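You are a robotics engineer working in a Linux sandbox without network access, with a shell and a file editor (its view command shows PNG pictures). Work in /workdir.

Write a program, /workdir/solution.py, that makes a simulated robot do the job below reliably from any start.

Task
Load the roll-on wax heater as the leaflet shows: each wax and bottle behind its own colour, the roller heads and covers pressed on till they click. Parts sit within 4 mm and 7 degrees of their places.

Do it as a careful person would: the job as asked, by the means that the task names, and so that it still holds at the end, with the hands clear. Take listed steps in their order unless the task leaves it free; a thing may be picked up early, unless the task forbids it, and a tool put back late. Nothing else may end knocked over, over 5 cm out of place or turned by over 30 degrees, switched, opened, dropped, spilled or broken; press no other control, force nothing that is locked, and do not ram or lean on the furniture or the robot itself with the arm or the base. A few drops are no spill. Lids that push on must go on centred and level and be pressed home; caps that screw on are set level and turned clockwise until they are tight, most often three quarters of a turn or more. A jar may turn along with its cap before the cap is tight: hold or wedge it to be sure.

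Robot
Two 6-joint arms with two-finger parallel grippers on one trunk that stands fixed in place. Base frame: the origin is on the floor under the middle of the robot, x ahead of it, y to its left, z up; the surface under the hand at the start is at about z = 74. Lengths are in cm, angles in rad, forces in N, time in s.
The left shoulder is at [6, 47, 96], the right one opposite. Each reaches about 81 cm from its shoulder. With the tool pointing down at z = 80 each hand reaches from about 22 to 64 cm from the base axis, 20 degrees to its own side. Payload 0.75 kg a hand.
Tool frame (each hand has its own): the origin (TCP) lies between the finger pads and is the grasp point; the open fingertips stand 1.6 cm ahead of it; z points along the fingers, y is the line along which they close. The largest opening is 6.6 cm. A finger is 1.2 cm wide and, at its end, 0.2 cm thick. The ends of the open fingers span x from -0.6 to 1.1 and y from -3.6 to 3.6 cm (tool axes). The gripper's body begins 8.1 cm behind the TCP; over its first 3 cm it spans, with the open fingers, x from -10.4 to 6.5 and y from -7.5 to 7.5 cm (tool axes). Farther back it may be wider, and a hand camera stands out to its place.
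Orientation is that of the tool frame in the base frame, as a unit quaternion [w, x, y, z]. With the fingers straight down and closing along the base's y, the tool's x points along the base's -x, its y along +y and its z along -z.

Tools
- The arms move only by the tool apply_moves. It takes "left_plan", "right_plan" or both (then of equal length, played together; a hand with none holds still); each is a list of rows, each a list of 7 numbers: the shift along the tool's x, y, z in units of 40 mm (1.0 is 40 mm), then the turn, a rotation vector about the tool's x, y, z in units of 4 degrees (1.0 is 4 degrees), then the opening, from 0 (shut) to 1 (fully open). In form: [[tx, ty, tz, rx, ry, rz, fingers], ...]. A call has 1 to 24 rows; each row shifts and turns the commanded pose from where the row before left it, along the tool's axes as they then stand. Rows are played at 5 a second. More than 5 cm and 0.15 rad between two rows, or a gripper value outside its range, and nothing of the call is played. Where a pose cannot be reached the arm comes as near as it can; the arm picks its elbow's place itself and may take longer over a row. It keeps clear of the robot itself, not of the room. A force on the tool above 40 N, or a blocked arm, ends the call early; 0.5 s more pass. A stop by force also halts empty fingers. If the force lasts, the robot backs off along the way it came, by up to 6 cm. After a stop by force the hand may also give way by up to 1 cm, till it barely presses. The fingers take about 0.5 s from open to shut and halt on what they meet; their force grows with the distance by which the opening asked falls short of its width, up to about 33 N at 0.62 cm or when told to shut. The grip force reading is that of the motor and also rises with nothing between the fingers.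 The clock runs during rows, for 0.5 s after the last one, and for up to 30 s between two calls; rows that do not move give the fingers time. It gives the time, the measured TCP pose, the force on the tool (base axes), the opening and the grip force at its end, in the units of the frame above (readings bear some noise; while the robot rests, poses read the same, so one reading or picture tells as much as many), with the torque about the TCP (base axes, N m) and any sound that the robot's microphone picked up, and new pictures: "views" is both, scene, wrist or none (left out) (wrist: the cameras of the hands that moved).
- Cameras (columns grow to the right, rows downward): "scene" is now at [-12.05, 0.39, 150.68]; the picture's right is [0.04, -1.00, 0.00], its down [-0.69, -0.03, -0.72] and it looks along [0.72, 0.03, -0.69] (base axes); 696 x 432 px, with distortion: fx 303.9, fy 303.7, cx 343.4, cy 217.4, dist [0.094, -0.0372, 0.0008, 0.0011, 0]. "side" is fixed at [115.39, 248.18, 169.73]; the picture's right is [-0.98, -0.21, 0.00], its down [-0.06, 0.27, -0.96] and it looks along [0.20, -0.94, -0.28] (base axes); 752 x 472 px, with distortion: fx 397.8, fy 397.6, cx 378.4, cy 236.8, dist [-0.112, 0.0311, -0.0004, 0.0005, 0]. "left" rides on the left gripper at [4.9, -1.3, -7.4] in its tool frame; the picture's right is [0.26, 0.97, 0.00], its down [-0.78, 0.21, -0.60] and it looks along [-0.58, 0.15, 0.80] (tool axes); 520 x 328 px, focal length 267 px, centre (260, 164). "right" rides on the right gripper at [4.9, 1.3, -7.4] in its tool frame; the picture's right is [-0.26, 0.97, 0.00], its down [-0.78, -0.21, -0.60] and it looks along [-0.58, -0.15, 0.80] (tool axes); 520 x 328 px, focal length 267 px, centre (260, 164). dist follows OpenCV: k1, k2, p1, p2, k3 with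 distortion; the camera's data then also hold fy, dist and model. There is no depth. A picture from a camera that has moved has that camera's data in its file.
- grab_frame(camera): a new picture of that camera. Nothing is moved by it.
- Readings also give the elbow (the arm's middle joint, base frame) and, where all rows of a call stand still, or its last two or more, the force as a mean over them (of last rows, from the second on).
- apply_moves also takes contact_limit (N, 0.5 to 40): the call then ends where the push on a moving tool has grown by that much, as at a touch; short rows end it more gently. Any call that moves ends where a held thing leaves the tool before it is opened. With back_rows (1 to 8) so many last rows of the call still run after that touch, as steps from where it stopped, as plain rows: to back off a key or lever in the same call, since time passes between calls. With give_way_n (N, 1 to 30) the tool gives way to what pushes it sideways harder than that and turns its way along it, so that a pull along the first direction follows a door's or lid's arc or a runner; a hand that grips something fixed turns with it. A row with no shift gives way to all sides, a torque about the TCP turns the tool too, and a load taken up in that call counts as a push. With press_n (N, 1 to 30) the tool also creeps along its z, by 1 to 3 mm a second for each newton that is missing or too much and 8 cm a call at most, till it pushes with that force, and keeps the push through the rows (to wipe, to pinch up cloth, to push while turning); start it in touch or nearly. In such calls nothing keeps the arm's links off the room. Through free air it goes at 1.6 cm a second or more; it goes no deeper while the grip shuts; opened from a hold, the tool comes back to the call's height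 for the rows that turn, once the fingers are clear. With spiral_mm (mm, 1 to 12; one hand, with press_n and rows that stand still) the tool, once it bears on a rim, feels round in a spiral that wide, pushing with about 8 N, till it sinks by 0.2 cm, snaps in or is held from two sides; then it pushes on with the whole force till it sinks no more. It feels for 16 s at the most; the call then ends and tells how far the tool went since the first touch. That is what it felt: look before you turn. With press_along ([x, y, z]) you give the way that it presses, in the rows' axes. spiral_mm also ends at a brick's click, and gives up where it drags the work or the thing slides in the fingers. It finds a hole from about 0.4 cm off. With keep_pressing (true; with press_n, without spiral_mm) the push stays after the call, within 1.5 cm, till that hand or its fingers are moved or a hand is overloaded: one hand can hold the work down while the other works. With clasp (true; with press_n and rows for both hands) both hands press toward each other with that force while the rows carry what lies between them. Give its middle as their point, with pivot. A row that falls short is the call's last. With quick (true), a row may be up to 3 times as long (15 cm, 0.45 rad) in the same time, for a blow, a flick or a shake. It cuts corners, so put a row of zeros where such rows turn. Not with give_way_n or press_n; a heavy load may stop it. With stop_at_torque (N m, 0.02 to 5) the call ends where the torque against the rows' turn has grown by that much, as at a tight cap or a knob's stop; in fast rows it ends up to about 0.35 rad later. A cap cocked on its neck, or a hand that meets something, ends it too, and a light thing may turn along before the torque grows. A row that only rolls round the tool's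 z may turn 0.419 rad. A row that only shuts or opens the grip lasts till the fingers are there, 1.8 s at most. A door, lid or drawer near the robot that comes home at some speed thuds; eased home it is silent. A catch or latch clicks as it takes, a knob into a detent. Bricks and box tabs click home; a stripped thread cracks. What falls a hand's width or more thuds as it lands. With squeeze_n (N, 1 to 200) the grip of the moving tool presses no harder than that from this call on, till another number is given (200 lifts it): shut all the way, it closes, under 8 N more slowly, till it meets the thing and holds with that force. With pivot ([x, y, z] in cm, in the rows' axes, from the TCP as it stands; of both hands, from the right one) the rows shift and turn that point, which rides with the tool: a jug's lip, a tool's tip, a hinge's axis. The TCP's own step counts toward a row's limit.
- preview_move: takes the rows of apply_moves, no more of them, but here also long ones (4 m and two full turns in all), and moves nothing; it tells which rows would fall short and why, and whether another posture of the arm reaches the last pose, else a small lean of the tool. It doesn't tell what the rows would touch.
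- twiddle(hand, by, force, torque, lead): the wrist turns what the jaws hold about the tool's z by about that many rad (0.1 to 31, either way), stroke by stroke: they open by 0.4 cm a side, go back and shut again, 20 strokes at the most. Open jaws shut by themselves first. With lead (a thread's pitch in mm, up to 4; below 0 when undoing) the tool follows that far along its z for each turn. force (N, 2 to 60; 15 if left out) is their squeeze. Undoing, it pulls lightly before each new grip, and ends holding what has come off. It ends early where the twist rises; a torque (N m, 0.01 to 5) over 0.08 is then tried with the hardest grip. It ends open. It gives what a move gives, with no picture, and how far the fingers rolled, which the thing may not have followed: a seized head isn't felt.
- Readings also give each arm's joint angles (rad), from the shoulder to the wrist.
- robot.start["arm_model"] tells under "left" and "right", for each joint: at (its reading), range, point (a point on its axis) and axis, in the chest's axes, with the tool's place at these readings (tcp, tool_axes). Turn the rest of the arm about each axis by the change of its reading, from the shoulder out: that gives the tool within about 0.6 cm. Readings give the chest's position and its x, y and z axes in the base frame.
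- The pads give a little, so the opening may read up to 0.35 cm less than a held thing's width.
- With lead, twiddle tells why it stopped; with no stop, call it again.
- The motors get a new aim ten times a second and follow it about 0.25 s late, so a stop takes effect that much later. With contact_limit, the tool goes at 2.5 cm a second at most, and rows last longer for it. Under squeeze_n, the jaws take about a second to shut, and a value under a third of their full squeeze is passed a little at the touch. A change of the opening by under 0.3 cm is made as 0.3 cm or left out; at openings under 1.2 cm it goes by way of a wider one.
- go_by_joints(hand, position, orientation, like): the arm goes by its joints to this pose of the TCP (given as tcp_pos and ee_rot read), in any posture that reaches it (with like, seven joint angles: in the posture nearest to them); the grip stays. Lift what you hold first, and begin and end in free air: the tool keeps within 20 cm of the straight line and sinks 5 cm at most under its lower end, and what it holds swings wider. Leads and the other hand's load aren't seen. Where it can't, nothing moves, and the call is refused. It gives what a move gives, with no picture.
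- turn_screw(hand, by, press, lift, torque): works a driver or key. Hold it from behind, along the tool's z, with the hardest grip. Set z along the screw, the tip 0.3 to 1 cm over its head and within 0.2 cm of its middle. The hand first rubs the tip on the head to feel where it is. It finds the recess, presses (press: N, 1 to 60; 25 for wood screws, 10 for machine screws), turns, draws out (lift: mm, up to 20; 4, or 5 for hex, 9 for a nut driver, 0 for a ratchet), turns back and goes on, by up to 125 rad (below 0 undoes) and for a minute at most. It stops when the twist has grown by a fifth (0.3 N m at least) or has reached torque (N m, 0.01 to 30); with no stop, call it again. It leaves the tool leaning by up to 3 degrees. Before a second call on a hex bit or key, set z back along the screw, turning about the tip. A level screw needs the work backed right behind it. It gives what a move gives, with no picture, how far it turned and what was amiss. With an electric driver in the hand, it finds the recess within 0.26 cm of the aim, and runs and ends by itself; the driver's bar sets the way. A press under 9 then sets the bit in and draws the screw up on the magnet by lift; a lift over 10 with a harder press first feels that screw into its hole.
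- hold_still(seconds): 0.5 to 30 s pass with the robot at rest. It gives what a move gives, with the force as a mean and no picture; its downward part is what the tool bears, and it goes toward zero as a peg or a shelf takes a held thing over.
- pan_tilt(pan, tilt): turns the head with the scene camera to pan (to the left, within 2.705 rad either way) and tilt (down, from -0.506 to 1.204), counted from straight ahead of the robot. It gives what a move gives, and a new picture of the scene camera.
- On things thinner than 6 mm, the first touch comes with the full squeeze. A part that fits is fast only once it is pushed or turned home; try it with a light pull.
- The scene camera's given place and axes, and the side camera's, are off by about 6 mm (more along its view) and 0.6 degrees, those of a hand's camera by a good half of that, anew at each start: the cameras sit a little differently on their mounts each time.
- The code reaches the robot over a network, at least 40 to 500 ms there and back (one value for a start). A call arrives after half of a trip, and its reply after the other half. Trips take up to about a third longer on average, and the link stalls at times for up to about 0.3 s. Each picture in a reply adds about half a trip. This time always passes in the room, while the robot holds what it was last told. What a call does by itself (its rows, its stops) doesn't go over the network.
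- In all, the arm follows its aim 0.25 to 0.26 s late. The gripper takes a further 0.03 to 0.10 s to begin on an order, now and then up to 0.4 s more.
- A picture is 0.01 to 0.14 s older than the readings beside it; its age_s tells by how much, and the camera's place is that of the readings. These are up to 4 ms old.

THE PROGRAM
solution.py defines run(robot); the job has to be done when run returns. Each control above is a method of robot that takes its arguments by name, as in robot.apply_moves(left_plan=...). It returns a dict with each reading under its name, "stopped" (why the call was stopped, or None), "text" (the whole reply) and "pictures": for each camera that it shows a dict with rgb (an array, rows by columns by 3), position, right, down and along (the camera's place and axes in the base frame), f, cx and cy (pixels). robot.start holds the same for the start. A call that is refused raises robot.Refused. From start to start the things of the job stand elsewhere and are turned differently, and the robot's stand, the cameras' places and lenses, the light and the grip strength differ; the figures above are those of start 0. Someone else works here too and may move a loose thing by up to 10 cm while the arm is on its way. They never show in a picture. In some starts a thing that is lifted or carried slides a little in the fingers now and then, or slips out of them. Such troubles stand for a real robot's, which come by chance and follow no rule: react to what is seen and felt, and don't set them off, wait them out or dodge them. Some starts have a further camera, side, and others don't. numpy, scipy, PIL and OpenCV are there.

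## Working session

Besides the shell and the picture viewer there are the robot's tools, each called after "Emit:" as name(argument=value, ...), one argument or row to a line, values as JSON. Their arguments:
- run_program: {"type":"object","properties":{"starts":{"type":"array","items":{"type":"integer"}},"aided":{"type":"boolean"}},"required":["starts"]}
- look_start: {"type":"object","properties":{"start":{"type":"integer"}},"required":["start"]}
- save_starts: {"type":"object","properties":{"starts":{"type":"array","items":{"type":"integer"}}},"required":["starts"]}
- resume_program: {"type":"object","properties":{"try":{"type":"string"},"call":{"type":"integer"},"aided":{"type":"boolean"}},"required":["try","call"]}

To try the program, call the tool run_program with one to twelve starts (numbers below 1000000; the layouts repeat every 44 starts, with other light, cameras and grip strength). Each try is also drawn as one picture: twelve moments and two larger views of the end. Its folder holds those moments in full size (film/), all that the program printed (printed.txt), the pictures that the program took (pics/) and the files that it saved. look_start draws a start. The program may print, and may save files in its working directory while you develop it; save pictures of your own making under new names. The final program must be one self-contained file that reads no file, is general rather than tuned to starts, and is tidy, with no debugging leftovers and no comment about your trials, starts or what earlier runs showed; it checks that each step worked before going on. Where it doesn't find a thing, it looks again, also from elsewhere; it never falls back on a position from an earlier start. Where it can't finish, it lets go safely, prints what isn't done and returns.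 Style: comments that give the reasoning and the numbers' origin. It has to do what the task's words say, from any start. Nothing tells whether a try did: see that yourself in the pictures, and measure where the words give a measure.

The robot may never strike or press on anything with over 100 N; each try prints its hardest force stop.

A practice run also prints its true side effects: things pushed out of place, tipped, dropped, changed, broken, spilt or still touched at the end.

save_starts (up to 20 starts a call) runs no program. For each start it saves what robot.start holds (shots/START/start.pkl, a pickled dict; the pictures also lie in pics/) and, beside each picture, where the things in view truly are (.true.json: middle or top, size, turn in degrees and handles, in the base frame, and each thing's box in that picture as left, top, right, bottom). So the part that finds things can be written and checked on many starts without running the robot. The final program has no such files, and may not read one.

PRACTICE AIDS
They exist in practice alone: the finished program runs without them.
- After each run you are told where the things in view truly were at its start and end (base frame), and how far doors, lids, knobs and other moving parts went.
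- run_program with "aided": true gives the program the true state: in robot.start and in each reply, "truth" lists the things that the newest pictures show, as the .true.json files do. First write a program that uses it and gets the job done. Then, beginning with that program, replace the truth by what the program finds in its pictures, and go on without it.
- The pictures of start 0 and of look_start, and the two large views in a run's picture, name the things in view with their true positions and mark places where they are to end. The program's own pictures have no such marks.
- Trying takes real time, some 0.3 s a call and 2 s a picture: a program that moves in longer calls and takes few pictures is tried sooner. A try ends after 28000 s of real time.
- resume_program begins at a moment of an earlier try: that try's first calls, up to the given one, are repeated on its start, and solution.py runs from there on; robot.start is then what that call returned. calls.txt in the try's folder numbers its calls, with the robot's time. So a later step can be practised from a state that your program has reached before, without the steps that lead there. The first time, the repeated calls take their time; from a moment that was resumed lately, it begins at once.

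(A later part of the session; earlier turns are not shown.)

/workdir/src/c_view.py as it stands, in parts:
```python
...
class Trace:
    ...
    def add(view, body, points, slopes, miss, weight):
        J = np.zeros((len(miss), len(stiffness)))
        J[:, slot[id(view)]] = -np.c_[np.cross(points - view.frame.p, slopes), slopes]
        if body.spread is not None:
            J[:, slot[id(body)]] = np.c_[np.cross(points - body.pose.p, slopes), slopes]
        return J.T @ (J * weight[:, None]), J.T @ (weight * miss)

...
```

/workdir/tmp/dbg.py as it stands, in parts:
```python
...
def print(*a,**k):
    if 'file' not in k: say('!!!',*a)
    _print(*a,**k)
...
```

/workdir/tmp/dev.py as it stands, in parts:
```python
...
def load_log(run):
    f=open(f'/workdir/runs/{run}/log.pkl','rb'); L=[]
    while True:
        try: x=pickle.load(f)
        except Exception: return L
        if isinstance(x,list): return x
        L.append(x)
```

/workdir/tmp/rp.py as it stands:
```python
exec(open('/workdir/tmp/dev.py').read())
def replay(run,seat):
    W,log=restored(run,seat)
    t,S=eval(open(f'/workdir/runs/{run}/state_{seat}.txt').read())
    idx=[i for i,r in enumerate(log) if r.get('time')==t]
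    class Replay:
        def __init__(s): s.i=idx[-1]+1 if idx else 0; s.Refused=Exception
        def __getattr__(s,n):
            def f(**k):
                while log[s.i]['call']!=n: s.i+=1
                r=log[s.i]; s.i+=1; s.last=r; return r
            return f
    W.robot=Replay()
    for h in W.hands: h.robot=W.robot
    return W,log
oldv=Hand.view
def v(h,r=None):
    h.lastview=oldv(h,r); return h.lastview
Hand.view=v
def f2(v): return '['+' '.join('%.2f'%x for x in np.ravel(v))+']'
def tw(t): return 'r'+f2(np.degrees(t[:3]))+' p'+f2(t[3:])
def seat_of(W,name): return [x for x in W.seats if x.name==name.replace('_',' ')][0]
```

```bash
cd /workdir && cat tmp/spy.py tmp/dbg.py tmp/x5.py tmp/res.py tmp/v.sh tmp/fal.py tmp/t47.py; ls runs | tail -40
```

```text
import pickle
np.set_printoptions(precision=2,suppress=True,linewidth=200)
class Spy:
    def __init__(s,robot): s.r=robot; s.start=robot.start; s.Refused=robot.Refused; s.log=[]; s.file=open('log.pkl','wb'); s.tag=''; s.last=robot.start; s.truth=robot.start.get('truth',[])
    def __getattr__(s,n):
        def f(**k):
            r=getattr(s.r,n)(**k); pickle.dump(dict(r,tag=s.tag,call=n,args=k),s.file); s.file.flush(); s.log.append(n); s.last=r if 'time' in r else s.last; s.truth=r.get('truth') or s.truth; return r
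        return f
def shape_of(name):
    if 'dock' in name: return dock_shape()
    if 'piece' in name: return piece_shape()
    if 'cartridge' in name: return cartridge_shape(name.split()[0])
    if 'roller' in name: return head_shape()
    if 'cover' in name: return cover_shape()
    if 'bottle' in name: return bottle_shape('blue' if 'clean' in name else 'purple')
def run(robot):
    robot=Spy(robot)
    work(robot)


import time
LOG=open('debug.txt','w')
def say(*a): print(*a,file=LOG,flush=True)
def f2(v): return '['+' '.join('%.2f'%x for x in np.ravel(v))+']'
def tw(t): return 'r'+f2(np.degrees(t[:3]))+' p'+f2(t[3:])
def truth_rel(W,part,goalp=None):
    T=W.robot.truth
    if not T: return ''
    d=[t for t in T if 'dock' in t['name']]
    c=[t for t in T if shape_of(t['name']) and np.allclose(shape_of(t['name']).size,part.shape.size)]
    if not d or not c: return ''
    t=min(c,key=lambda t:np.linalg.norm(t['centre']-part.middle)); D=standing(*d[0]['centre'][:2],TABLE,d[0]['yaw'])
    return 'true mid %s yaw %.0f tilt %.0f'%(f2(D.inverse().carry(t['centre'])),wrap(t['yaw']-d[0]['yaw'],180),t['tilt'])
def rel(W,b):
    P=W.dock.pose.inverse()*b.pose
    return 'mid %s foot %s yaw %.1f lean %.1f sup %.2f/%d'%(f2(P.carry((0,0,b.shape.size[2]/2))),f2(P.p),wrap(P.yaw,180),P.lean,b.support,b.shown)
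def overlay(view,bodies,screens,sc=2):
    im=cv2.resize((255*(view.rgb[:,:,::-1]/255.)**.8).astype('u1'),None,fx=sc,fy=sc,interpolation=cv2.INTER_CUBIC)
    for b in bodies:
        t=Trace(view,b,[*bodies,*screens])
        if not len(t): continue
        t.search(3); w=t.misfit(.7)[2]
        for p,a,k in zip(t.pixels,t.along,w):
            p=(p+.5)*sc-.5
            cv2.line(im,tuple(((p-a*1.5)*8).astype(int)),tuple(((p+a*1.5)*8).astype(int)),(0,255,255) if k>.5 else (0,0,255),1,cv2.LINE_AA,3)
    return im[::-1,::-1]
def wrapm(cls,name):
    def deco(f):
        old=getattr(cls,name); setattr(cls,name,lambda *a,**k:f(old,*a,**k)); return f
    return deco
@wrapm(Loader,'measure')
def _(old,W,views,part,screens,*a,**k):
    if SINGLE and len(views)>1:
        for v in views:
            keep=[(b,b.pose) for b in W.loaded]; b=Body(part.shape,part.pose,part.spread); b.prior=part.prior
            if part in W.loaded: continue
            old(W,[copy.copy(v)],b,screens,*a,**k); say('      single',rel(W,b))
            for x,p in keep: x.pose=p
    before=part.pose
    r=old(W,views,part,screens,*a,**k)
    say(f'   #{len(W.robot.log)} v{len(views)}',rel(W,part),truth_rel(W,part),'| chg',tw(part.pose.twist_from(before)))
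    bodies=list({id(x):x for x in [part,*W.loaded]}.values())
    cv2.imwrite('m%04d.jpg'%len(W.robot.log),np.hstack([overlay(v,bodies,screens) for v in views]))
    P=lambda p:(p.p,p.R)
    (lambda x:0)((len(W.robot.log),[(v.rgb,P(v.frame),P(v.mount),v.focal,v.centre,np.packbits(v.free)) for v in views],[(b.shape.size,b.shape.spots[:1],P(b.pose)) for b in bodies],[(b.shape.size,b.shape.blocks,P(b.pose)) for b in screens]))
    return r
@wrapm(Surveyor,'confirm')
def _(old,W,hand,reply,part):
    b=part.pose; r=old(W,hand,reply,part); say(f'  #{len(W.robot.log)} confirm',r,tw(part.pose.twist_from(b)),'err',f2(hand.error[0]),f2(np.degrees(rotvec(hand.error[1])))); return r
@wrapm(Loader,'plan')
def _(old,W,seat,part,hands,*a):
    r=old(W,seat,part,hands,*a)
    if len(hands)>1: say('  plan',f2(part.pose.p),r and (r[0].name,*r[1:]))
    return r
@wrapm(Arm,'play')
def _(old,h,*a,**k):
    try: r=old(h,*a,**k)
    except Trouble as e: say(f'  #{len(h.robot.log)} TROUBLE',e,h.robot.last['text'][:300].split('time:')[0]); raise
    extra={k:v for k,v in r.items() if 'sound' in k or 'hear' in k}
    if (VERBOSE and h.held) or extra or 'click' in r['text']: say(f'      #{len(h.robot.log)} {h.name[0]} miss',tw(h.read.twist_from(h.aim)),'F',f2(h.force),'w',h.width,extra or '')
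    return r
@wrapm(Surveyor,'find_dock')
def _(old,W,*a,**k):
    old(W,*a,**k); say(f'#{len(W.robot.log)} dock',f2(W.dock.pose.p),'%.1f'%W.dock.pose.yaw,[(t['centre'],t['yaw']) for t in W.robot.truth if 'dock' in t['name']])
SINGLE=False; VERBOSE=True; SHOTS=[]
def snapshot(W):
    P=lambda p:(p.p.tolist(),p.R.tolist())
    idx=lambda b:[i for i,x in enumerate(W.seats) if x.kind.shape is b.shape][0]
    return dict(model=W.robot.start['arm_model'],dock=P(W.dock.pose),loose=[(idx(b),P(b.pose),W.hands.index(b.finder),float(b.score)) for b in W.loose],
        seats=[(x.part and P(x.part.pose),x.done) for x in W.seats],
        hands=[(P(h.mount),float(h.mount_support),[e.tolist() for e in h.error],[(q.tolist(),[x.tolist() for x in e]) for q,e in h.errors],h.lag.tolist(),P(h.command),P(h.aim)) for h in W.hands])
def restore(robot,S):
    robot.start=dict(robot.start,arm_model=S['model'],pictures=dict(left=None,right=None)); robot.last=robot.start
    cal=Hand.calibrate; Hand.calibrate=lambda h,p:None; W=JOB(robot); Hand.calibrate=cal
    W.dock=Body(dock_shape(),Pose(*S['dock']))
    for i,p,f,sc in S['loose']:
        b=Body(W.seats[i].kind.shape,Pose(*p),W.STANDING); b.finder=W.hands[f]; b.score=sc; W.loose.append(b)
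    for x,(p,d) in zip(W.seats,S['seats']):
        if p: x.part=Body(x.kind.shape,Pose(*p),sigmas(0.2,0.7,0.04,0.03))
        x.done=d
    A=np.array
    for h,(m,ms,e,es,lag,c,a) in zip(W.hands,S['hands']):
        h.mount=Pose(*m); h.mount_support=ms; h.error=tuple(map(A,e)); h.errors=[(A(q),tuple(map(A,x))) for q,x in es]; h.lag=A(lag); h.command=Pose(*c); h.aim=Pose(*a)
    return W
STATE=None; JOB=Job
def work(robot):
    try:
        if STATE: W=restore(robot,STATE)
        else:
            W=Job(robot)
            W.find_dock(); W.survey(W.hands)
            W.slide_dock()
        for seat in W.seats[:NSEATS]:
            if seat.done: continue
            say(f'#{len(robot.log)} SEAT',seat.name,'t',robot.last['time'],'cpu %.0f'%time.process_time())
            open('state_%s.txt'%seat.name.replace(' ','_'),'w').write(repr((robot.last['time'],snapshot(W))))
            if seat.below is None or seat.below.done: W.fill(seat)
            if not seat.done and STOP: break
        for h in W.hands: W.park(h)
    except Exception as e:
        import traceback; say(traceback.format_exc()); print(repr(e))
NSEATS=14; STOP=True
_print=print
def print(*a,**k):
    if 'file' not in k: say('!!!',*a)
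    _print(*a,**k)
@wrapm(Surveyor,'survey')
def _(old,W,hands):
    old(W,hands); say(f'#{len(W.robot.log)} survey',[(f2(b.pose.p[:2]),round(float(b.score),2)) for b in W.loose],'missing',sum(W.missing().values()))

NSEATS=14; STOP=False
# usage: res.py run_dir seat_name [extra lines]  -> writes tmp/x5.py and tells the call to resume from
import sys,re
t,S=eval(open(f'/workdir/runs/{sys.argv[1]}/state_{sys.argv[2]}.txt').read())
open('/workdir/tmp/x5.py','w').write(f'STATE={S!r}\n'+'\n'.join(sys.argv[3:])+'\n')
print([l for l in open(f'/workdir/runs/{sys.argv[1]}/calls.txt') if abs(float(l.split()[1])-t)<.06][-1:],t)
#!/bin/bash
# short debug view
cut -c1-${W:-175} runs/$1/debug.txt | grep -v "confirm True" | awk '!/ miss / || /heard/ || $(NF-2)+0>14' | sed 's/| chg.*//' | grep -v '^  File\|^    [~^a-zA-Z]'
exec(open('/workdir/tmp/dev.py').read())
def fallen_views(s):
    run=f'019_start{s}'; log=load_log(run); st=pickle.load(open(f'/workdir/shots/{s}/start.pkl','rb')); rob=Dummy(st)
    n0=int([l for l in open(f'/workdir/runs/{run}/debug.txt') if l.startswith('SURVEY')][0].split()[1])
    M=eval(open(f'/workdir/runs/{run}/state_end.txt').read())
    H={n:Hand(rob,n) for n in ('left','right')}
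    for h,m in zip(H.values(),M): h.mount=Pose(*m)
    V=[];T={}
    for r in log[n0:]:
        for t in r.get('truth') or []:
            if shape_of(t['name']) and t['centre'][2]>70: T[(t['name'],tuple(np.round(t['centre'][:2],0)))]=t
        for n in r.get('pictures',{}):
            if n in H: H[n].note(r); v=H[n].view(r); v.hand=H[n]; v.reply=r; V.append(v)
    return V,list(T.values())
exec(open('/workdir/tmp/fal.py').read())
ims=[]; rng=np.random.default_rng(0)
for s in (14,16,17,18,19):
    V,T=fallen_views(s)
    for t in T:
        if any(a in t['name'] for a in sys.argv[1:]) and (t['tilt']>5 or t['foot_top_z'][0]<74.2) and 'dock' not in t['name']:
            c=np.array(t['centre']); vs=[v for v in V if v.sees(*v.project(c+np.array([[3,0,0],[-3,0,0],[0,3,0],[0,-3,0]])),margin=20).all()]
            if not vs: continue
            v=min(vs,key=lambda v:np.linalg.norm(v.camera.p-c)); t0=time.time()
            b=examine(v,shape_of(t['name']),np.r_[c[:2]+rng.normal(0,.5,2),74.2],[])
            px,d=v.project(b.middle); half=int((3.6 if 'roller' in t['name'] else 7)/d*v.focal[0]*2)
            im=cv2.getRectSubPix(draw(v,[b],2,flip=False),(2*half,2*half),tuple(map(float,px*2)))
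            im=np.ascontiguousarray(cv2.resize(im,(310,310),interpolation=cv2.INTER_AREA)[::-1,::-1])
            cv2.putText(im,f"{s} tilt {t['tilt']}/{b.pose.lean:.0f} z {c[2]}/{b.middle[2]:.1f} {b.score:.2f}",(4,16),0,.5,(0,255,255),1); ims.append(im)
            print(s,t['name'][:12],t['tilt'],'%.0f'%b.pose.lean,np.round(b.middle-c,1),'d %.0f sc %.2f sup %.2f'%(d,b.score,b.support),'%.1fs'%(time.time()-t0))
mont(ims,5)
008_start14
008_start20
008_start3
008_start30
008_start32
008_start34
008_start5
008_start8
009_start0
010_start0
011_start0
012_start0
013_start0
014_start0
015_start0
016_start0
017_start1
017_start2
017_start3
017_start4
017_start5
017_start6
018_start1
018_start10
018_start11
018_start12
018_start13
018_start2
018_start4
018_start5
018_start6
018_start7
018_start8
018_start9
019_start14
019_start15
019_start16
019_start17
019_start18
019_start19
```

```bash
cd /workdir && tmp/v.sh 018_start5 | awk '/SEAT aloe cover/,/SEAT rose cover/' | cut -c1-150 | head -70; cat tmp/dev.py
```

```text
#413 SEAT aloe cover t 1461.8 cpu 480
  plan [48.78 26.65 74.39] ('left', 0, 10, -12)
   #428 v3 mid [7.00 0.76 18.49] foot [6.93 0.79 15.57] yaw 0.1 lean 1.5 sup 0.70/130 true mid [7.10 0.90 18.40] yaw 0 tilt 3 
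   #436 v3 mid [7.80 0.83 12.83] foot [7.79 0.83 9.90] yaw 0.3 lean 0.3 sup 0.75/128 true mid [7.90 1.00 12.90] yaw 0 tilt 1 
      #438 l miss r[-0.23 0.20 0.65] p[0.25 0.16 0.58] F [-0.60 3.40 16.90] w 3.68 
      #439 l miss r[-0.31 0.12 0.67] p[0.27 0.17 0.56] F [0.10 -0.20 22.50] w 3.68 
      #440 l miss r[-0.14 -0.20 0.79] p[0.32 0.17 0.48] F [-0.20 1.30 26.50] w 3.68 
      #441 l miss r[-0.14 -0.52 0.83] p[0.35 0.21 0.40] F [-0.40 -1.00 31.40] w 3.72 
   #446 v3 mid [7.91 1.05 12.59] foot [7.84 0.80 9.68] yaw -1.1 lean 5.0 sup 0.72/132 true mid [7.90 1.10 12.70] yaw 0 tilt 5 
   #452 v3 mid [7.61 0.56 12.71] foot [7.64 0.59 9.78] yaw -1.1 lean 0.9 sup 0.69/138 true mid [7.70 0.70 12.80] yaw 1 tilt 1 
   #457 v3 mid [7.65 0.60 12.89] foot [7.71 0.60 9.96] yaw 1.1 lean 1.2 sup 0.67/139 true mid [7.70 0.80 12.90] yaw 3 tilt 1 
   #462 v3 mid [7.79 0.71 13.02] foot [7.67 0.79 10.10] yaw 2.6 lean 2.7 sup 0.69/139 true mid [7.90 0.90 13.10] yaw 3 tilt 2 
   #467 v3 mid [7.88 0.94 13.06] foot [7.88 0.88 10.13] yaw -0.3 lean 1.3 sup 0.66/160 true mid [7.80 1.20 13.00] yaw 1 tilt 2 
   #472 v3 mid [7.75 0.72 12.88] foot [7.71 0.79 9.96] yaw 2.2 lean 1.6 sup 0.70/140 true mid [7.80 0.90 12.90] yaw 3 tilt 0 
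   #477 v3 mid [7.91 0.68 13.14] foot [8.05 0.64 10.22] yaw 0.1 lean 2.9 sup 0.68/131 true mid [7.90 0.90 13.20] yaw 1 tilt 1 
   #482 v3 mid [8.10 0.79 13.35] foot [7.99 0.74 10.43] yaw 0.9 lean 2.3 sup 0.65/162 true mid [8.10 0.80 13.30] yaw 2 tilt 2 
!!! aloe cover: the cover does not go in
#486 dock [28.46 -1.33 74.00] -90.0 [([28.0, -0.2, 75.7], -90.0)]
   #494 v3 mid [7.10 -0.04 18.04] foot [7.03 0.06 15.12] yaw 1.7 lean 2.3 sup 0.66/132 true mid [7.20 0.20 17.90] yaw 2 tilt 2 
  #496 TROUBLE the left arm stopped: stopped in row 2 (left hand): the force on the tool changed by as much as was asked; the commanded pose now lies 
!!! aloe cover: the left arm stopped: stopped in row 2 (left hand): the force on the tool changed by as much as was asked; the commanded pose now lies
#500 dock [28.47 -1.32 74.00] -90.0 [([28.0, -0.2, 75.7], -90.0)]
  #503 TROUBLE the left arm stopped: stopped in row 7 (left hand): the force on the tool changed by as much as was asked; the commanded pose now lies 
#545 survey [('[55.00 26.09]', 0.84), ('[61.45 26.10]', 0.83), ('[48.03 37.70]', 0.83), ('[47.54 26.54]', 0.81), ('[47.56 -38.49]', 0.8), ('[61.84 -27
  plan [47.54 26.54 74.39] ('left', 180, -18, 0)
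   #556 v3 mid [7.27 -0.16 19.38] foot [7.21 -0.02 16.46] yaw 1.1 lean 3.0 sup 0.70/142 true mid [7.40 0.10 19.50] yaw 2 tilt 3 
  #558 TROUBLE the left arm stopped: stopped in row 5 (left hand): the force on the tool changed by as much as was asked; the commanded pose now lies 
!!! aloe cover: the left arm stopped: stopped in row 5 (left hand): the force on the tool changed by as much as was asked; the commanded pose now lies
#562 dock [28.44 -1.36 74.00] -89.9 [([28.0, -0.2, 75.7], -90.0)]
   #569 v3 mid [7.60 -0.77 21.26] foot [7.60 -0.70 18.34] yaw 1.7 lean 1.4 sup 0.48/142 true mid [6.90 0.10 21.00] yaw 1 tilt 14 
   #577 v3 mid [7.54 1.26 13.36] foot [8.11 1.20 10.49] yaw -1.2 lean 11.3 sup 0.62/139 true mid [7.30 1.60 13.50] yaw -1 tilt 13 
!!! aloe cover: a pose is beyond the left arm's reach
  #580 TROUBLE the left arm stopped: stopped in row 6 (left hand): the force on the tool changed by as much as was asked; the commanded pose now lies 
#582 SEAT rose cover t 2090.1 cpu 678
import pickle,json,sys,time,glob
for f in ('a_geom','b_shapes','b_parts','c_view','c_seek','d_arm','e_eye','f_table','g_survey','h_dock','i_load','j_job','spy'): exec(open(f'/workdir/{"tmp" if f=="spy" else "src"}/{f}.py').read())
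def tool(r,h):
    q=r[h+'_ee_rot']; return Pose(r[h+'_tcp_pos'],Rotation.from_quat([*q[1:],q[0]]).as_matrix())
def draw(view,bodies,sc=3,crop=None,flip=True,text='',gamma=.8,screens=()):
    im=cv2.resize((255*(view.rgb[:,:,::-1]/255.)**gamma).astype('u1'),None,fx=sc,fy=sc,interpolation=cv2.INTER_CUBIC)
    for b in bodies:
        t=Trace(view,b,[*bodies,*screens])
        if not len(t): continue
        t.search(3); w=t.misfit(.7)[2]
        for p,a,k in zip(t.pixels,t.along,w):
            p=(p+.5)*sc-.5
            cv2.line(im,tuple(((p-a*2)*8).astype(int)),tuple(((p+a*2)*8).astype(int)),(0,255,255) if k>.5 else (0,0,255),1,cv2.LINE_AA,3)
    if flip: im=im[::-1,::-1]
    if crop: x,y,w,h=[int(c*sc) for c in crop]; im=im[y:y+h,x:x+w]
    im=np.ascontiguousarray(im); cv2.putText(im,text,(5,20),0,.6,(0,255,255),1)
    return im
def mont(ims,nc,name='/workdir/tmp/a.png'):
    H=max(i.shape[0] for i in ims);W=max(i.shape[1] for i in ims)
    ims=[cv2.copyMakeBorder(i,0,H-i.shape[0],0,W-i.shape[1],0) for i in ims]
    while len(ims)%nc: ims.append(ims[0]*0)
    cv2.imwrite(name,np.vstack([np.hstack(ims[i:i+nc]) for i in range(0,len(ims),nc)]))
def truth_of(s):
    T={}
    for f in glob.glob(f'/workdir/shots/{s}/pics/*.true.json'):
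        for t in json.load(open(f))['things']: T[(t['name'],tuple(t['centre']))]=t
    return list(T.values())
class Dummy:
    def __init__(s,start): s.start=start
def sweep_views(s,run='008'):
    st=pickle.load(open(f'/workdir/shots/{s}/start.pkl','rb')); rob=Dummy(st)
    H={n:Hand(rob,n) for n in ('left','right')}
    for n,h in H.items(): h.calibrate(st['pictures'][n])
    V=[];T={}
    for r in pickle.load(open(f'/workdir/runs/{run}_start{s}/log.pkl','rb')):
        for n in r.get('pictures',{}):
            H[n].note(r); V.append(H[n].view(r))
            for t in r.get('truth',[]): T[(t['name'],tuple(np.round(t['centre'][:2],0)))]=t
    return H,V,list(T.values())
def true_bodies(T):
    B=[]
    for t in T:
        if shape_of(t['name']):
            b=Body(shape_of(t['name']),standing(*t['centre'][:2],t['foot_top_z'][0],t['yaw'])); b.name=t['name']; B.append(b)
    return B
def restored(run,seat):
    src=open('/workdir/tmp/dbg.py').read(); a=src.index('def restore('); b=src.index('STATE=None')
    g=dict(globals(),JOB=globals().get('Job',Loader)); exec(src[a:b],g)
    t,S=eval(open(f'/workdir/runs/{run}/state_{seat}.txt').read())
    log=load_log(run)
    st=pickle.load(open('/workdir/shots/0/start.pkl','rb'))
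    r=[r for r in log if r.get('time')==t][-1]
    return g['restore'](Dummy(dict(st,**{k:v for k,v in r.items() if k!='pictures'})),S),log
def load_log(run):
    f=open(f'/workdir/runs/{run}/log.pkl','rb'); L=[]
    while True:
        try: x=pickle.load(f)
        except Exception: return L
        if isinstance(x,list): return x
        L.append(x)
```

View /workdir/start0/pics/000_scene.png

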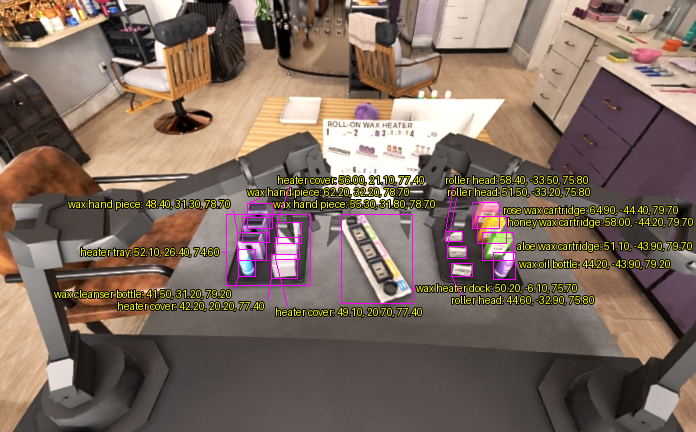

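```bash
cd /workdir && grep -l spiral runs/*/calls.txt | head; ls tmp/*.py | wc -l; for s in 1 2 4 5 7 8 9 10 12 13; do echo -n "s$s: "; awk '/SEAT/{if(n)printf "%d ",v; n=1; v=0} / v[123] mid/{v++} END{print v}' runs/018_start$s/debug.txt; done; grep -h '!!!' runs/018_start{2,4,7,8,9,10,13}/debug.txt | cut -c1-120; tail -3 runs/018_start2/calls.txt; grep SEAT runs/018_start2/debug.txt | tail -2
```

```text
60
s1: 3 3 3 3 3 3 3 3 3 6 0 0 3 3
s2: 3 3 6 3 3 4 3 3 3 7 5 3 3 3
s4: 3 3 3 3 4 3 3 3 3 3 13 5 3 8
s5: 3 3 5 3 3 3 3 0 3 14 4 4 3 3
s7: 3 3 7 3 3 3 3 3 3 3 3 8 3 4
s8: 3 3 3 3 3 3 3 3 3 6 5 3 3 3
s9: 3 3 3 3 3 3 3 3 3 9 3 5 5 3
s10: 3 4 3 3 4 4 3 3 3 5 3 7 3 5
s12: 3 3 4 3 3 3 3 3 11 4 5 9 3 3
s13: 3 3 3 3 3 4 3 3 3 8 5 9 3 3
!!! the left arm stopped: stopped in row 24 (left hand): the held thing left the tool; the commanded pose is now the mea
!!! rose cover: the cover does not go in
!!! aloe cover: the left arm stopped: stopped in row 4 (left hand): the force on the tool changed by as much as was aske
!!! rose cover: the left arm stopped: stopped in row 5 (left hand): the force on the tool changed by as much as was aske
504 1402.3 s apply_moves
505 1404.2 s apply_moves
506 1408.3 s apply_moves
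#450 SEAT blue bottle t 1196.0 cpu 253
#477 SEAT purple bottle t 1297.2 cpu 264
```

```bash
cd /workdir && grep -v "confirm True" runs/018_start2/debug.txt | awk '/SEAT aloe cartridge/,/SEAT honey cartridge/; /SEAT aloe roller/,/SEAT rose roller/; /SEAT aloe cover/,/SEAT rose cover/' | sed 's/| chg.*//' | cut -c1-150 | head -75
```

```text
#141 SEAT aloe cartridge t 419.8 cpu 80
  plan [54.29 -39.39 74.41] ('right', 0, 0, 0)
      #146 r miss r[-0.03 1.14 0.07] p[-0.32 0.03 -0.76] F [0.50 -0.40 -4.00] w 2.34 
      #148 r miss r[0.03 -0.10 0.13] p[0.08 0.06 0.19] F [0.50 0.80 0.50] w 2.34 
   #151 v2 mid [8.23 0.64 17.24] foot [8.20 0.87 11.94] yaw -2.1 lean 2.4 sup 0.80/181 true mid [8.27 0.89 17.20] yaw -2 tilt 2 
      #152 r miss r[-0.30 0.25 -0.02] p[0.13 -0.08 -0.02] F [-3.30 -3.60 -2.70] w 2.34 
      #153 r miss r[0.10 0.01 -0.02] p[0.22 0.06 -0.00] F [0.30 1.30 0.30] w 2.34 
      #154 r miss r[-0.14 0.25 -0.18] p[0.13 -0.04 0.03] F [0.80 0.20 0.40] w 2.34 
      #155 r miss r[-0.07 -0.15 -0.01] p[0.08 -0.02 -0.11] F [-0.70 -0.70 0.10] w 2.34 
   #156 v1 mid [8.00 0.94 15.67] foot [7.97 0.94 10.37] yaw -0.4 lean 0.4 sup 0.84/90 true mid [7.97 1.08 15.70] yaw 0 tilt 0 
      #157 r miss r[-0.19 0.09 -0.49] p[-0.09 0.19 0.23] F [1.20 0.00 6.30] w 2.34 
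      #158 r miss r[0.62 -0.25 -0.49] p[-0.01 0.28 0.95] F [-0.10 -2.20 13.00] w 2.34 
      #159 r miss r[0.37 -0.16 -0.33] p[-0.05 0.23 0.20] F [2.20 0.30 12.70] w 2.34 
      #160 r miss r[0.29 -0.08 -0.33] p[-0.03 0.23 0.36] F [0.40 2.50 13.30] w 2.34 
      #161 r miss r[0.13 -0.08 -0.25] p[-0.04 0.27 0.34] F [1.70 1.40 12.70] w 2.34 
      #162 r miss r[0.05 0.00 -0.33] p[-0.04 0.29 0.54] F [0.40 -2.00 16.70] w 2.34 
      #163 r miss r[0.05 0.17 -0.01] p[-0.06 0.21 -0.05] F [1.20 1.30 14.60] w 2.34 
      #164 r miss r[0.14 0.25 -0.01] p[-0.09 0.16 -0.03] F [2.00 1.50 21.40] w 2.34 
      #165 r miss r[0.22 0.17 -0.01] p[-0.11 0.13 -0.05] F [2.20 1.20 25.20] w 2.34 
      #166 r miss r[0.05 0.17 -0.01] p[-0.13 0.11 0.00] F [2.40 1.20 2.10] w 2.34 
      #167 r miss r[-0.27 0.34 -0.01] p[-0.21 -0.06 0.01] F [-0.80 -2.10 0.40] w 4.22 
   #171 v2 mid [7.97 0.73 7.16] foot [7.99 0.67 1.86] yaw -0.4 lean 0.7 sup 0.72/64 true mid [7.98 0.78 7.20] yaw 0 tilt 1 
#171 SEAT honey cartridge t 489.5 cpu 89
#248 SEAT aloe roller head t 661.9 cpu 109
  plan [45.90 -28.94 74.36] ('right', 0, 0, 0)
      #253 r miss r[-0.01 0.81 0.31] p[-0.27 0.03 -0.21] F [-0.20 -0.10 -2.60] w 2.31 
      #255 r miss r[-0.17 0.22 -0.25] p[-0.02 0.17 0.19] F [-1.40 -4.90 -0.90] w 2.31 
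   #258 v2 mid [8.32 0.39 16.49] foot [8.32 0.37 15.09] yaw -2.7 lean 0.9 sup 0.81/44 true mid [8.18 0.69 16.60] yaw -2 tilt 2 
      #259 r miss r[-0.37 0.13 0.17] p[0.11 0.10 0.19] F [-1.60 -3.80 -0.80] w 2.31 
      #260 r miss r[0.19 -0.27 0.34] p[0.07 0.10 0.31] F [0.80 1.10 1.60] w 2.31 
      #261 r miss r[0.27 -0.19 0.34] p[0.08 0.23 0.26] F [-0.10 2.30 2.10] w 2.31 
      #262 r miss r[-0.05 -0.03 0.17] p[-0.04 0.06 0.01] F [0.40 0.10 1.40] w 2.31 
   #263 v1 mid [7.97 0.75 14.35] foot [7.97 0.74 12.95] yaw -0.3 lean 0.2 sup 0.82/21 true mid [7.97 0.88 14.50] yaw 0 tilt 2 
      #264 r miss r[-0.10 -0.29 -0.23] p[0.11 0.13 0.34] F [-0.10 -0.50 11.30] w 2.31 
      #265 r miss r[-0.02 -0.37 -0.23] p[0.13 0.10 0.33] F [-0.40 -2.10 17.00] w 2.31 
      #266 r miss r[0.06 -0.29 -0.23] p[0.11 0.11 0.18] F [1.00 -0.50 19.20] w 2.31 
      #267 r miss r[-0.18 -0.05 -0.24] p[0.06 0.06 -0.08] F [0.60 1.70 20.90] w 2.31 {'heard': 'snap'}
      #268 r miss r[-0.26 0.03 -0.24] p[0.07 0.07 0.00] F [-1.90 -4.30 8.40] w 2.31 
      #269 r miss r[-0.26 0.03 -0.24] p[0.08 0.07 0.00] F [0.20 -0.10 -0.40] w 4.22 
   #273 v2 mid [7.93 0.75 13.11] foot [7.96 0.75 11.71] yaw -0.5 lean 1.4 sup 0.82/59 true mid [7.87 0.88 13.20] yaw 0 tilt 2 
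#273 SEAT rose roller head t 721.3 cpu 117
#325 SEAT aloe cover t 846.9 cpu 134
  plan [45.52 26.66 74.40] ('left', 180, -18, 6)
      #330 l miss r[0.04 0.81 -0.06] p[-0.47 0.05 -0.18] F [0.20 0.00 -3.10] w 3.73 
      #332 l miss r[-0.59 -0.37 -0.20] p[-0.11 0.04 0.80] F [2.50 -3.70 0.90] w 3.73 
   #336 v3 mid [5.16 0.76 20.71] foot [5.05 0.65 17.79] yaw -2.8 lean 3.1 sup 0.75/100 true mid [5.07 0.88 20.80] yaw -2 tilt 4 
      #337 l miss r[0.61 -0.18 -0.16] p[0.08 0.20 -0.08] F [-2.30 3.80 -0.80] w 3.73 
      #338 l miss r[0.13 -0.02 -0.29] p[-0.04 0.08 0.05] F [0.10 -1.20 2.00] w 3.73 
      #339 l miss r[0.13 -0.05 -0.45] p[-0.05 0.04 -0.25] F [-1.60 3.60 0.20] w 3.73 
      #340 l miss r[0.02 -0.25 -0.17] p[0.03 -0.01 0.18] F [1.40 -1.30 0.90] w 3.73 
   #344 v3 mid [7.87 0.82 13.22] foot [7.87 0.93 10.30] yaw 1.1 lean 2.2 sup 0.74/108 true mid [7.77 0.87 13.40] yaw 1 tilt 1 
      #345 l miss r[0.16 -0.05 0.24] p[0.14 0.19 -0.12] F [-1.40 4.00 -0.90] w 3.73 
   #349 v3 mid [7.79 0.84 13.34] foot [7.80 0.73 10.41] yaw 0.3 lean 2.2 sup 0.76/111 true mid [7.77 0.97 13.40] yaw 0 tilt 3 
      #350 l miss r[-0.02 0.02 0.25] p[-0.06 -0.06 -0.17] F [0.60 -1.30 0.10] w 3.73 
   #354 v3 mid [8.06 0.73 13.15] foot [8.04 0.70 10.23] yaw 0.3 lean 0.7 sup 0.77/113 true mid [7.98 0.78 13.30] yaw 1 tilt 1 
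      #355 l miss r[-0.35 0.17 0.28] p[0.10 -0.19 0.43] F [-0.20 -0.60 5.20] w 3.73 
      #356 l miss r[0.16 0.46 0.16] p[0.04 -0.11 -0.12] F [-0.50 1.40 7.20] w 3.73 
      #357 l miss r[-0.02 0.32 0.26] p[0.02 -0.16 -0.19] F [0.70 0.60 13.10] w 3.73 
      #358 l miss r[-0.10 0.40 0.24] p[0.00 -0.16 -0.19] F [2.30 -3.20 19.80] w 3.73 
      #359 l miss r[-0.10 0.24 0.27] p[-0.02 -0.19 -0.20] F [3.70 -7.50 26.50] w 3.73 
      #360 l miss r[-0.10 0.24 0.27] p[-0.03 -0.19 -0.21] F [3.00 -7.50 31.80] w 3.73 
      #361 l miss r[-0.10 0.24 0.27] p[0.00 -0.17 0.02] F [-0.10 0.30 5.40] w 3.73 
   #365 v3 mid [8.10 0.73 12.13] foot [7.94 0.63 9.21] yaw 1.1 lean 3.8 sup 0.73/99 true mid [8.08 0.78 12.30] yaw 1 tilt 2 
      #366 l miss r[0.48 0.45 0.18] p[-0.16 0.06 -0.42] F [1.80 -2.00 2.30] w 5.64 
   #370 v2 mid [8.00 0.73 12.09] foot [7.90 0.67 9.17] yaw 0.9 lean 2.2 sup 0.74/111 true mid [7.97 0.88 12.30] yaw 1 tilt 0 
      #377 l miss r[-0.15 0.08 0.19] p[-0.16 -0.12 -0.07] F [1.50 -5.00 33.30] w 0.59 {'heard': 'snap'}
   #383 v2 mid [7.97 0.69 12.03] foot [7.91 0.68 9.11] yaw 0.3 lean 1.2 sup 0.76/114 true mid [7.98 0.78 12.20] yaw 1 tilt 0 
#383 SEAT rose cover t 992.6 cpu 162
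```

```bash
cd /workdir && cat > tmp/t48.py <<'EOF'
exec(open('/workdir/tmp/dev.py').read())
import re
seen=set()
for run in ('018_start5','018_start12','018_start4','018_start7'):
    L=load_log(run)
    for i,r in enumerate(L):
        if r.get('stopped'):
            k=re.sub(r'[\d.]+','',r['stopped'])
            print(run,i+1,r['stopped'][:400] if k not in seen else '(same)', [x for x in r if x not in L[i-1] and x!='pictures']); seen.add(k)
    del L
EOF
python3 tmp/t48.py; grep -n "miss" runs/018_start5/debug.txt | awk -F'#' '{split($2,a," "); if (a[1]>=490 && a[1]<=510) print}' | cut -c1-120
```

```text
018_start5 230 stopped in row 3 (right hand): the force on the tool passed its limit at 40 N (the readings are from after the stop); the commanded pose is now the measured one ['stops so far', 'stopped in row 3 (right hand)']
018_start5 496 stopped in row 2 (left hand): the force on the tool changed by as much as was asked; the commanded pose now lies on the row's line, as far along as the tool got ['stopped in row 2 (left hand)']
018_start5 503 (same) ['stopped in row 7 (left hand)']
018_start5 558 (same) ['stopped in row 5 (left hand)']
018_start5 580 (same) ['stopped in row 6 (left hand)']
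018_start12 266 stopped in row 4 (right hand): the held thing left the tool; the commanded pose is now the measured one ['heard', 'stopped in row 4 (right hand)']
018_start12 398 stopped in row 7 (right hand): the force on the tool changed by as much as was asked; the commanded pose now lies on the row's line, as far along as the tool got ['stopped in row 7 (right hand)']
018_start4 30 stopped in row 24 (left hand): the held thing left the tool; the commanded pose is now the measured one ['stopped in row 24 (left hand)']
230:      #490 l miss r[1.71 -0.11 -0.04] p[-0.09 0.68 -1.33] F [1.10 -0.80 0.20] w 3.68 
232:      #495 l miss r[0.94 -0.31 -0.63] p[-0.53 0.31 -0.74] F [-3.80 6.30 3.20] w 3.68 
235:      #497 l miss r[0.40 0.44 0.27] p[-0.11 0.07 -0.19] F [-0.20 1.40 -1.10] w 3.68 
236:      #498 l miss r[-1.33 0.31 0.17] p[-0.45 -0.19 -0.18] F [-1.80 -1.30 -1.80] w 3.68 
238:      #502 l miss r[-0.91 0.34 0.46] p[-0.34 -0.15 0.54] F [-3.00 1.80 0.10] w 3.68 
240:      #504 l miss r[0.17 -0.04 0.32] p[-0.01 0.00 0.01] F [-0.40 1.20 -0.50] w 6.6 
```

```bash
cd /workdir && cat tmp/x6.py; cat tmp/dry.py; cat tmp/both.sh; tail -3 runs/019_start14/calls.txt; tail -22 runs/019_start14/debug.txt | cut -c1-200
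```

```text
def work(robot):
    rng=np.random.default_rng(int(abs(robot.start['left_tcp_pos'][0]*1000)))
    try:
        W=Job(robot); W.find_dock(); W.survey(W.hands); W.slide_dock()
        W.setting=lambda *a,**k:(0,None)
        spots={1:[(40,2),(48,6),(36,14),(27,26),(44,14),(34,27),(52,12)],-1:[(40,-7),(48,-8),(36,-16),(27,-27),(45,-16),(34,-28),(53,-14)]}
        for k in (0,3,1,4,6,9,7,10,13,11,12):
            seat=W.seats[k]
            try:
                hand=W.take(seat); part=hand.held
                W.park(W.other(hand))
                x,y=spots[hand.side].pop(0); h=rng.choice([3,3,8,12,16])
                tool=hand.pose; foot=(tool*hand.hold).p
                goal=hand.pulled_in(tool.shifted(np.array([x,y,TABLE+h])-foot))
                way=unit((goal.p-tool.p)*(1,1,0))
                W.travel(hand,W.raised(hand,hand.pulled_in(goal.shifted(-8*way+8*EZ)),2.5))
                a=W.raised(hand,hand.pulled_in(goal.shifted(-8*way)),2.0); hand.go(a)
                rows=[]
                for i in range(5):
                    p=hand.pulled_in(hand.command.shifted(2.8*way if i<4 else 0*way)); step=hand.command.inverse()*p
                    rows.append([*map(float,step.p/4),0,0,0,0.0 if i<1 else (part.shape.size[1]+0.6)/WIDEST]); hand.command=p
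                r=robot.apply_moves(**{hand.name+'_plan':rows},views='none'); hand.note(r); hand.aim=hand.read
                hand.fingers=1; hand.held=None
                hand.go(hand.pulled_in(hand.pose.shifted(12*EZ)))
                r=robot.grab_frame(camera='scene')
                c=[t for t in r['truth'] if shape_of(t['name']) and np.allclose(shape_of(t['name']).size,part.shape.size)]
                at=(a*hand.hold).p+7*way
                t=min(c,key=lambda t:np.linalg.norm(t['centre'][:2]-at[:2]))
                say('DROP',seat.name,'h %.0f'%(at[2]-TABLE),f2(at[:2]),t)
                W.loose.append(Body(block_shape((max(t['size']),max(t['size'])-.01,t['foot_top_z'][1]-TABLE)),Pose((*t['centre'][:2],TABLE)))); W.loose[-1].finder=hand
            except Trouble as e:
                say('trouble',e)
                for h in W.hands: W.withdraw(h)
        say('SURVEY',len(robot.log))
        for h in W.hands: W.park(h)
        robot.grab_frame(camera='scene')
        for hand in W.hands:
            for x,first,azimuth in ((55,5,0),(40,2,-12),(30,22,0)):
                for y in range(first,45,13):
                    pose=hand.pulled_in(hand.aimed(np.array([x,y*hand.side+2,TRAY+4]),azimuth*hand.side,66,32))
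                    W.travel(hand,W.raised(hand,pose,3),views='wrist')
            for b in W.loose:
                if b.finder is hand and not len(b.shape.spots):
                    pose=hand.pulled_in(Pose(b.pose.p+(0,0,14.5),DOWN))
                    try: W.travel(hand,W.raised(hand,pose,2),views='wrist')
                    except Trouble: pass
            W.park(hand)
        open('state_end.txt','w').write(repr([(h.mount.p.tolist(),h.mount.R.tolist()) for h in W.hands]))
    except Exception as e:
        import traceback; say(traceback.format_exc()); print(repr(e))
exec(open('/workdir/tmp/rp.py').read())
Arm.LAG=Arm.LAG*0; Arm.STIFFNESS=Arm.STIFFNESS*1e6
class Sim:
    def __init__(s,st): s.start=st; s.P={n:tool(st,n) for n in ('left','right')}; s.w={'left':6.6,'right':6.6}; s.n=0; s.rows=0
    def reply(s):
        r=dict(stopped=None,text='',heard='snap',pictures={})
        for n,p in s.P.items():
            q=Rotation.from_matrix(p.R).as_quat(); r.update({n+'_tcp_pos':p.p,n+'_ee_rot':[q[3],*q[:3]],n+'_opening':s.w[n],n+'_force':[0,0,0]})
        return r
    def apply_moves(s,**k):
        s.n+=1
        for n in s.P:
            for row in k.get(n+'_plan',[]):
                s.rows+=1; s.P[n]=s.P[n]*Pose(4*np.array(row[:3]),Rotation.from_rotvec(np.radians(4*np.array(row[3:6]))).as_matrix()); s.w[n]=row[6]*6.6 or s.thick
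        return s.reply()
def world(s,seed):
    rng=np.random.default_rng(seed); st=pickle.load(open(f'shots/{s}/start.pkl','rb'))
    Hand.calibrate=lambda h,p:setattr(h,'mount',Pose((4.9,-1.3*h.side,-7.4)))
    W=Job(Sim(st)); B=true_bodies(truth_of(s)); K={h.name:(rng.normal(size=3)*1.6,rng.normal(size=(3,6))*1.2,rng.uniform(0,6,6)) for h in W.hands}
    def see(h):
        a,b,c=K[h.name]; q=h.joints(h.read); h.error=(rng.normal(size=3)*.1,Rotation.from_rotvec(np.radians(a+b@np.sin(q+c)+rng.normal(size=3)*.5)).as_matrix()); h.errors.append((q,h.error))
    key={'piece':'honey hand piece','roller':'honey roller head','cover':'honey cover','clean':'blue bottle','oil':'purple bottle','honey':'honey cartridge','rose':'rose cartridge','aloe':'aloe cartridge'}
    for b in B:
        if 'dock' in b.name: W.dock=b; continue
        b.shape=seat_of(W,[v for k,v in key.items() if k in b.name][0]).kind.shape
        if not any(np.linalg.norm(b.pose.p-x.pose.p)<1 for x in W.loose): W.loose.append(b)
    W.confirm=lambda h,r,p:(see(h),True)[1]
    W.sight_dock=lambda h,r:(see(h),True)[1]
    W.watch=lambda w,h,r=None:see(w)
    def sight(h,views):
        h.hold=(h.hold*Pose(rng.normal(size=3)*.08,Rotation.from_rotvec(np.radians(rng.normal(size=3)*(2 if not h.trimmed else .2))).as_matrix())); h.held.pose=h.pose*h.hold; return np.zeros(6)
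    W.sight=sight
    def measure(v,p,s): return 1
    W.measure=measure
    W.find_dock=lambda:[W.park(h) for h in W.hands]
    W.home=standing(*(W.HOME.p+rng.uniform(-1,1,3)*(1,1,0)),-90+rng.normal()*2)
    return W
if __name__=='__main__':
  for s in range(int(sys.argv[1]),int(sys.argv[2]) if len(sys.argv)>2 else 40,2):
    W=world(s,s+int(sys.argv[3]) if len(sys.argv)>3 else s); t0=time.time(); out=f'{s} n{len(W.loose)}'
    try:
        W.find_dock(); W.robot.thick=4.9; W.slide_dock()
    except Trouble as e: out+=f' DOCK {e}'
    W.move_load(W.home)
    for seat in W.seats:
        W.robot.thick=seat.kind.thickness-.1
        try:
            h=W.take(seat); tilt=np.degrees(np.arcsin(h.hold.R[0,2])); W.put(h,seat); out+=f' {h.name[0]}{tilt:.0f}'
        except Trouble as e:
            import traceback
            if any(b.shape is seat.kind.shape for b in W.loose) or any(h.held for h in W.hands) or seat.part: out+=f' [{seat.name}: {e} @{[f.name for f in traceback.extract_tb(e.__traceback__)][1:]}]'
            c=sorted((b for b in W.loose if b.shape is seat.kind.shape),key=lambda b:b.pose.p[0])
            if c and not seat.part and not any(h.held for h in W.hands): W.loose.remove(c[0])
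            seat.part=Body(seat.kind.shape,W.place_of(seat))
            for h in W.hands: h.held=None; h.read=h.aim=h.command=W.robot.P[h.name]=Pose((24,52*h.side,100),DOWN)
    print(out,'| calls',W.robot.n,'rows',W.robot.rows,'%.0fs'%(time.time()-t0),flush=True)
#!/bin/bash
f=$1; shift
OMP_NUM_THREADS=1 python3 $f 0 "$@" > tmp/o1 2>&1 & OMP_NUM_THREADS=1 python3 $f 1 "$@" > tmp/o2 2>&1; wait; cat tmp/o1 tmp/o2
156 397.6 s apply_moves
157 399.9 s apply_moves
158 403.2 s apply_moves
  #93 confirm True r[-0.01 0.00 0.18] p[0.13 -0.13 0.01] err [-0.01 -0.01 -0.12] [0.94 1.23 -1.02]
  #94 confirm True r[0.00 -0.00 0.45] p[-0.00 -0.03 0.02] err [-0.00 -0.00 -0.10] [0.85 1.21 -1.00]
      #97 r miss r[-0.36 0.50 0.12] p[-0.15 -0.13 -0.22] F [1.10 1.00 -3.50] w 2.94 
      #99 r miss r[0.52 0.24 -0.13] p[-0.07 -0.34 -0.15] F [-0.10 -0.10 -1.40] w 2.94 
      #100 r miss r[0.52 0.24 0.09] p[-0.11 -0.17 0.01] F [0.90 -0.20 1.00] w 2.94 
DROP purple bottle h 16 [36.69 -16.73] {'name': 'wax oil bottle', 'centre': [32.3, -19.7, 75.6], 'size': [3.2, 3.2, 9.5], 'yaw': -89.0, 'tilt': 90, 'foot_top_z': [73.8, 77.4]}
  plan [57.81 40.42 74.28] ('left', 0, 0, 0)
  #104 confirm True r[0.10 -0.01 0.37] p[0.30 0.22 0.04] err [0.00 0.02 -0.09] [-1.80 8.07 -0.86]
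  #105 confirm True r[0.11 -0.00 -0.69] p[0.02 -0.06 0.09] err [-0.00 0.00 -0.17] [-1.92 7.71 -1.10]
      #108 l miss r[-0.29 0.37 -0.31] p[-0.03 -0.14 -0.52] F [3.30 -1.50 -2.00] w 3.68 
      #110 l miss r[0.11 0.24 -0.07] p[-0.17 -0.09 -0.41] F [0.30 -0.50 -2.80] w 3.68 
      #111 l miss r[-0.26 -0.22 -0.11] p[-0.04 -0.16 0.15] F [-0.40 0.30 1.70] w 3.68 
DROP honey cover h 8 [44.47 14.88] {'name': 'heater cover', 'centre': [39.6, 11.0, 75.9], 'size': [6.4, 3.8, 5.9], 'yaw': -110.0, 'tilt': 90, 'foot_top_z': [74.0, 77.8]}
  plan [44.09 52.52 74.39] ('left', 0, 0, 0)
  #115 confirm True r[-0.00 0.00 5.87] p[0.12 -0.37 0.02] err [0.00 -0.00 -0.11] [6.54 1.35 1.88]
  #116 confirm True r[-0.00 -0.00 6.41] p[0.16 -0.01 0.00] err [0.01 0.00 -0.02] [6.04 1.99 2.50]
  #117 confirm True r[-0.00 -0.00 1.01] p[-0.11 -0.03 0.02] err [0.01 0.00 -0.15] [5.79 2.77 2.63]
      #120 l miss r[-0.25 0.20 0.01] p[-0.07 -0.08 -0.15] F [1.00 0.40 -3.20] w 2.94 
      #121 l miss r[-0.25 0.21 -0.11] p[-0.01 -0.01 -0.11] F [0.50 -0.20 -3.20] w 2.94 
      #122 l miss r[-0.08 -0.23 -0.24] p[0.09 0.00 -0.00] F [0.70 0.20 1.90] w 2.94 
DROP blue bottle h 4 [34.38 27.93] {'name': 'wax cleanser bottle', 'centre': [29.1, 30.6, 75.6], 'size': [3.2, 3.2, 9.5], 'yaw': -72.0, 'tilt': 90, 'foot_top_z': [73.4, 77.7]}
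SURVEY 125
```

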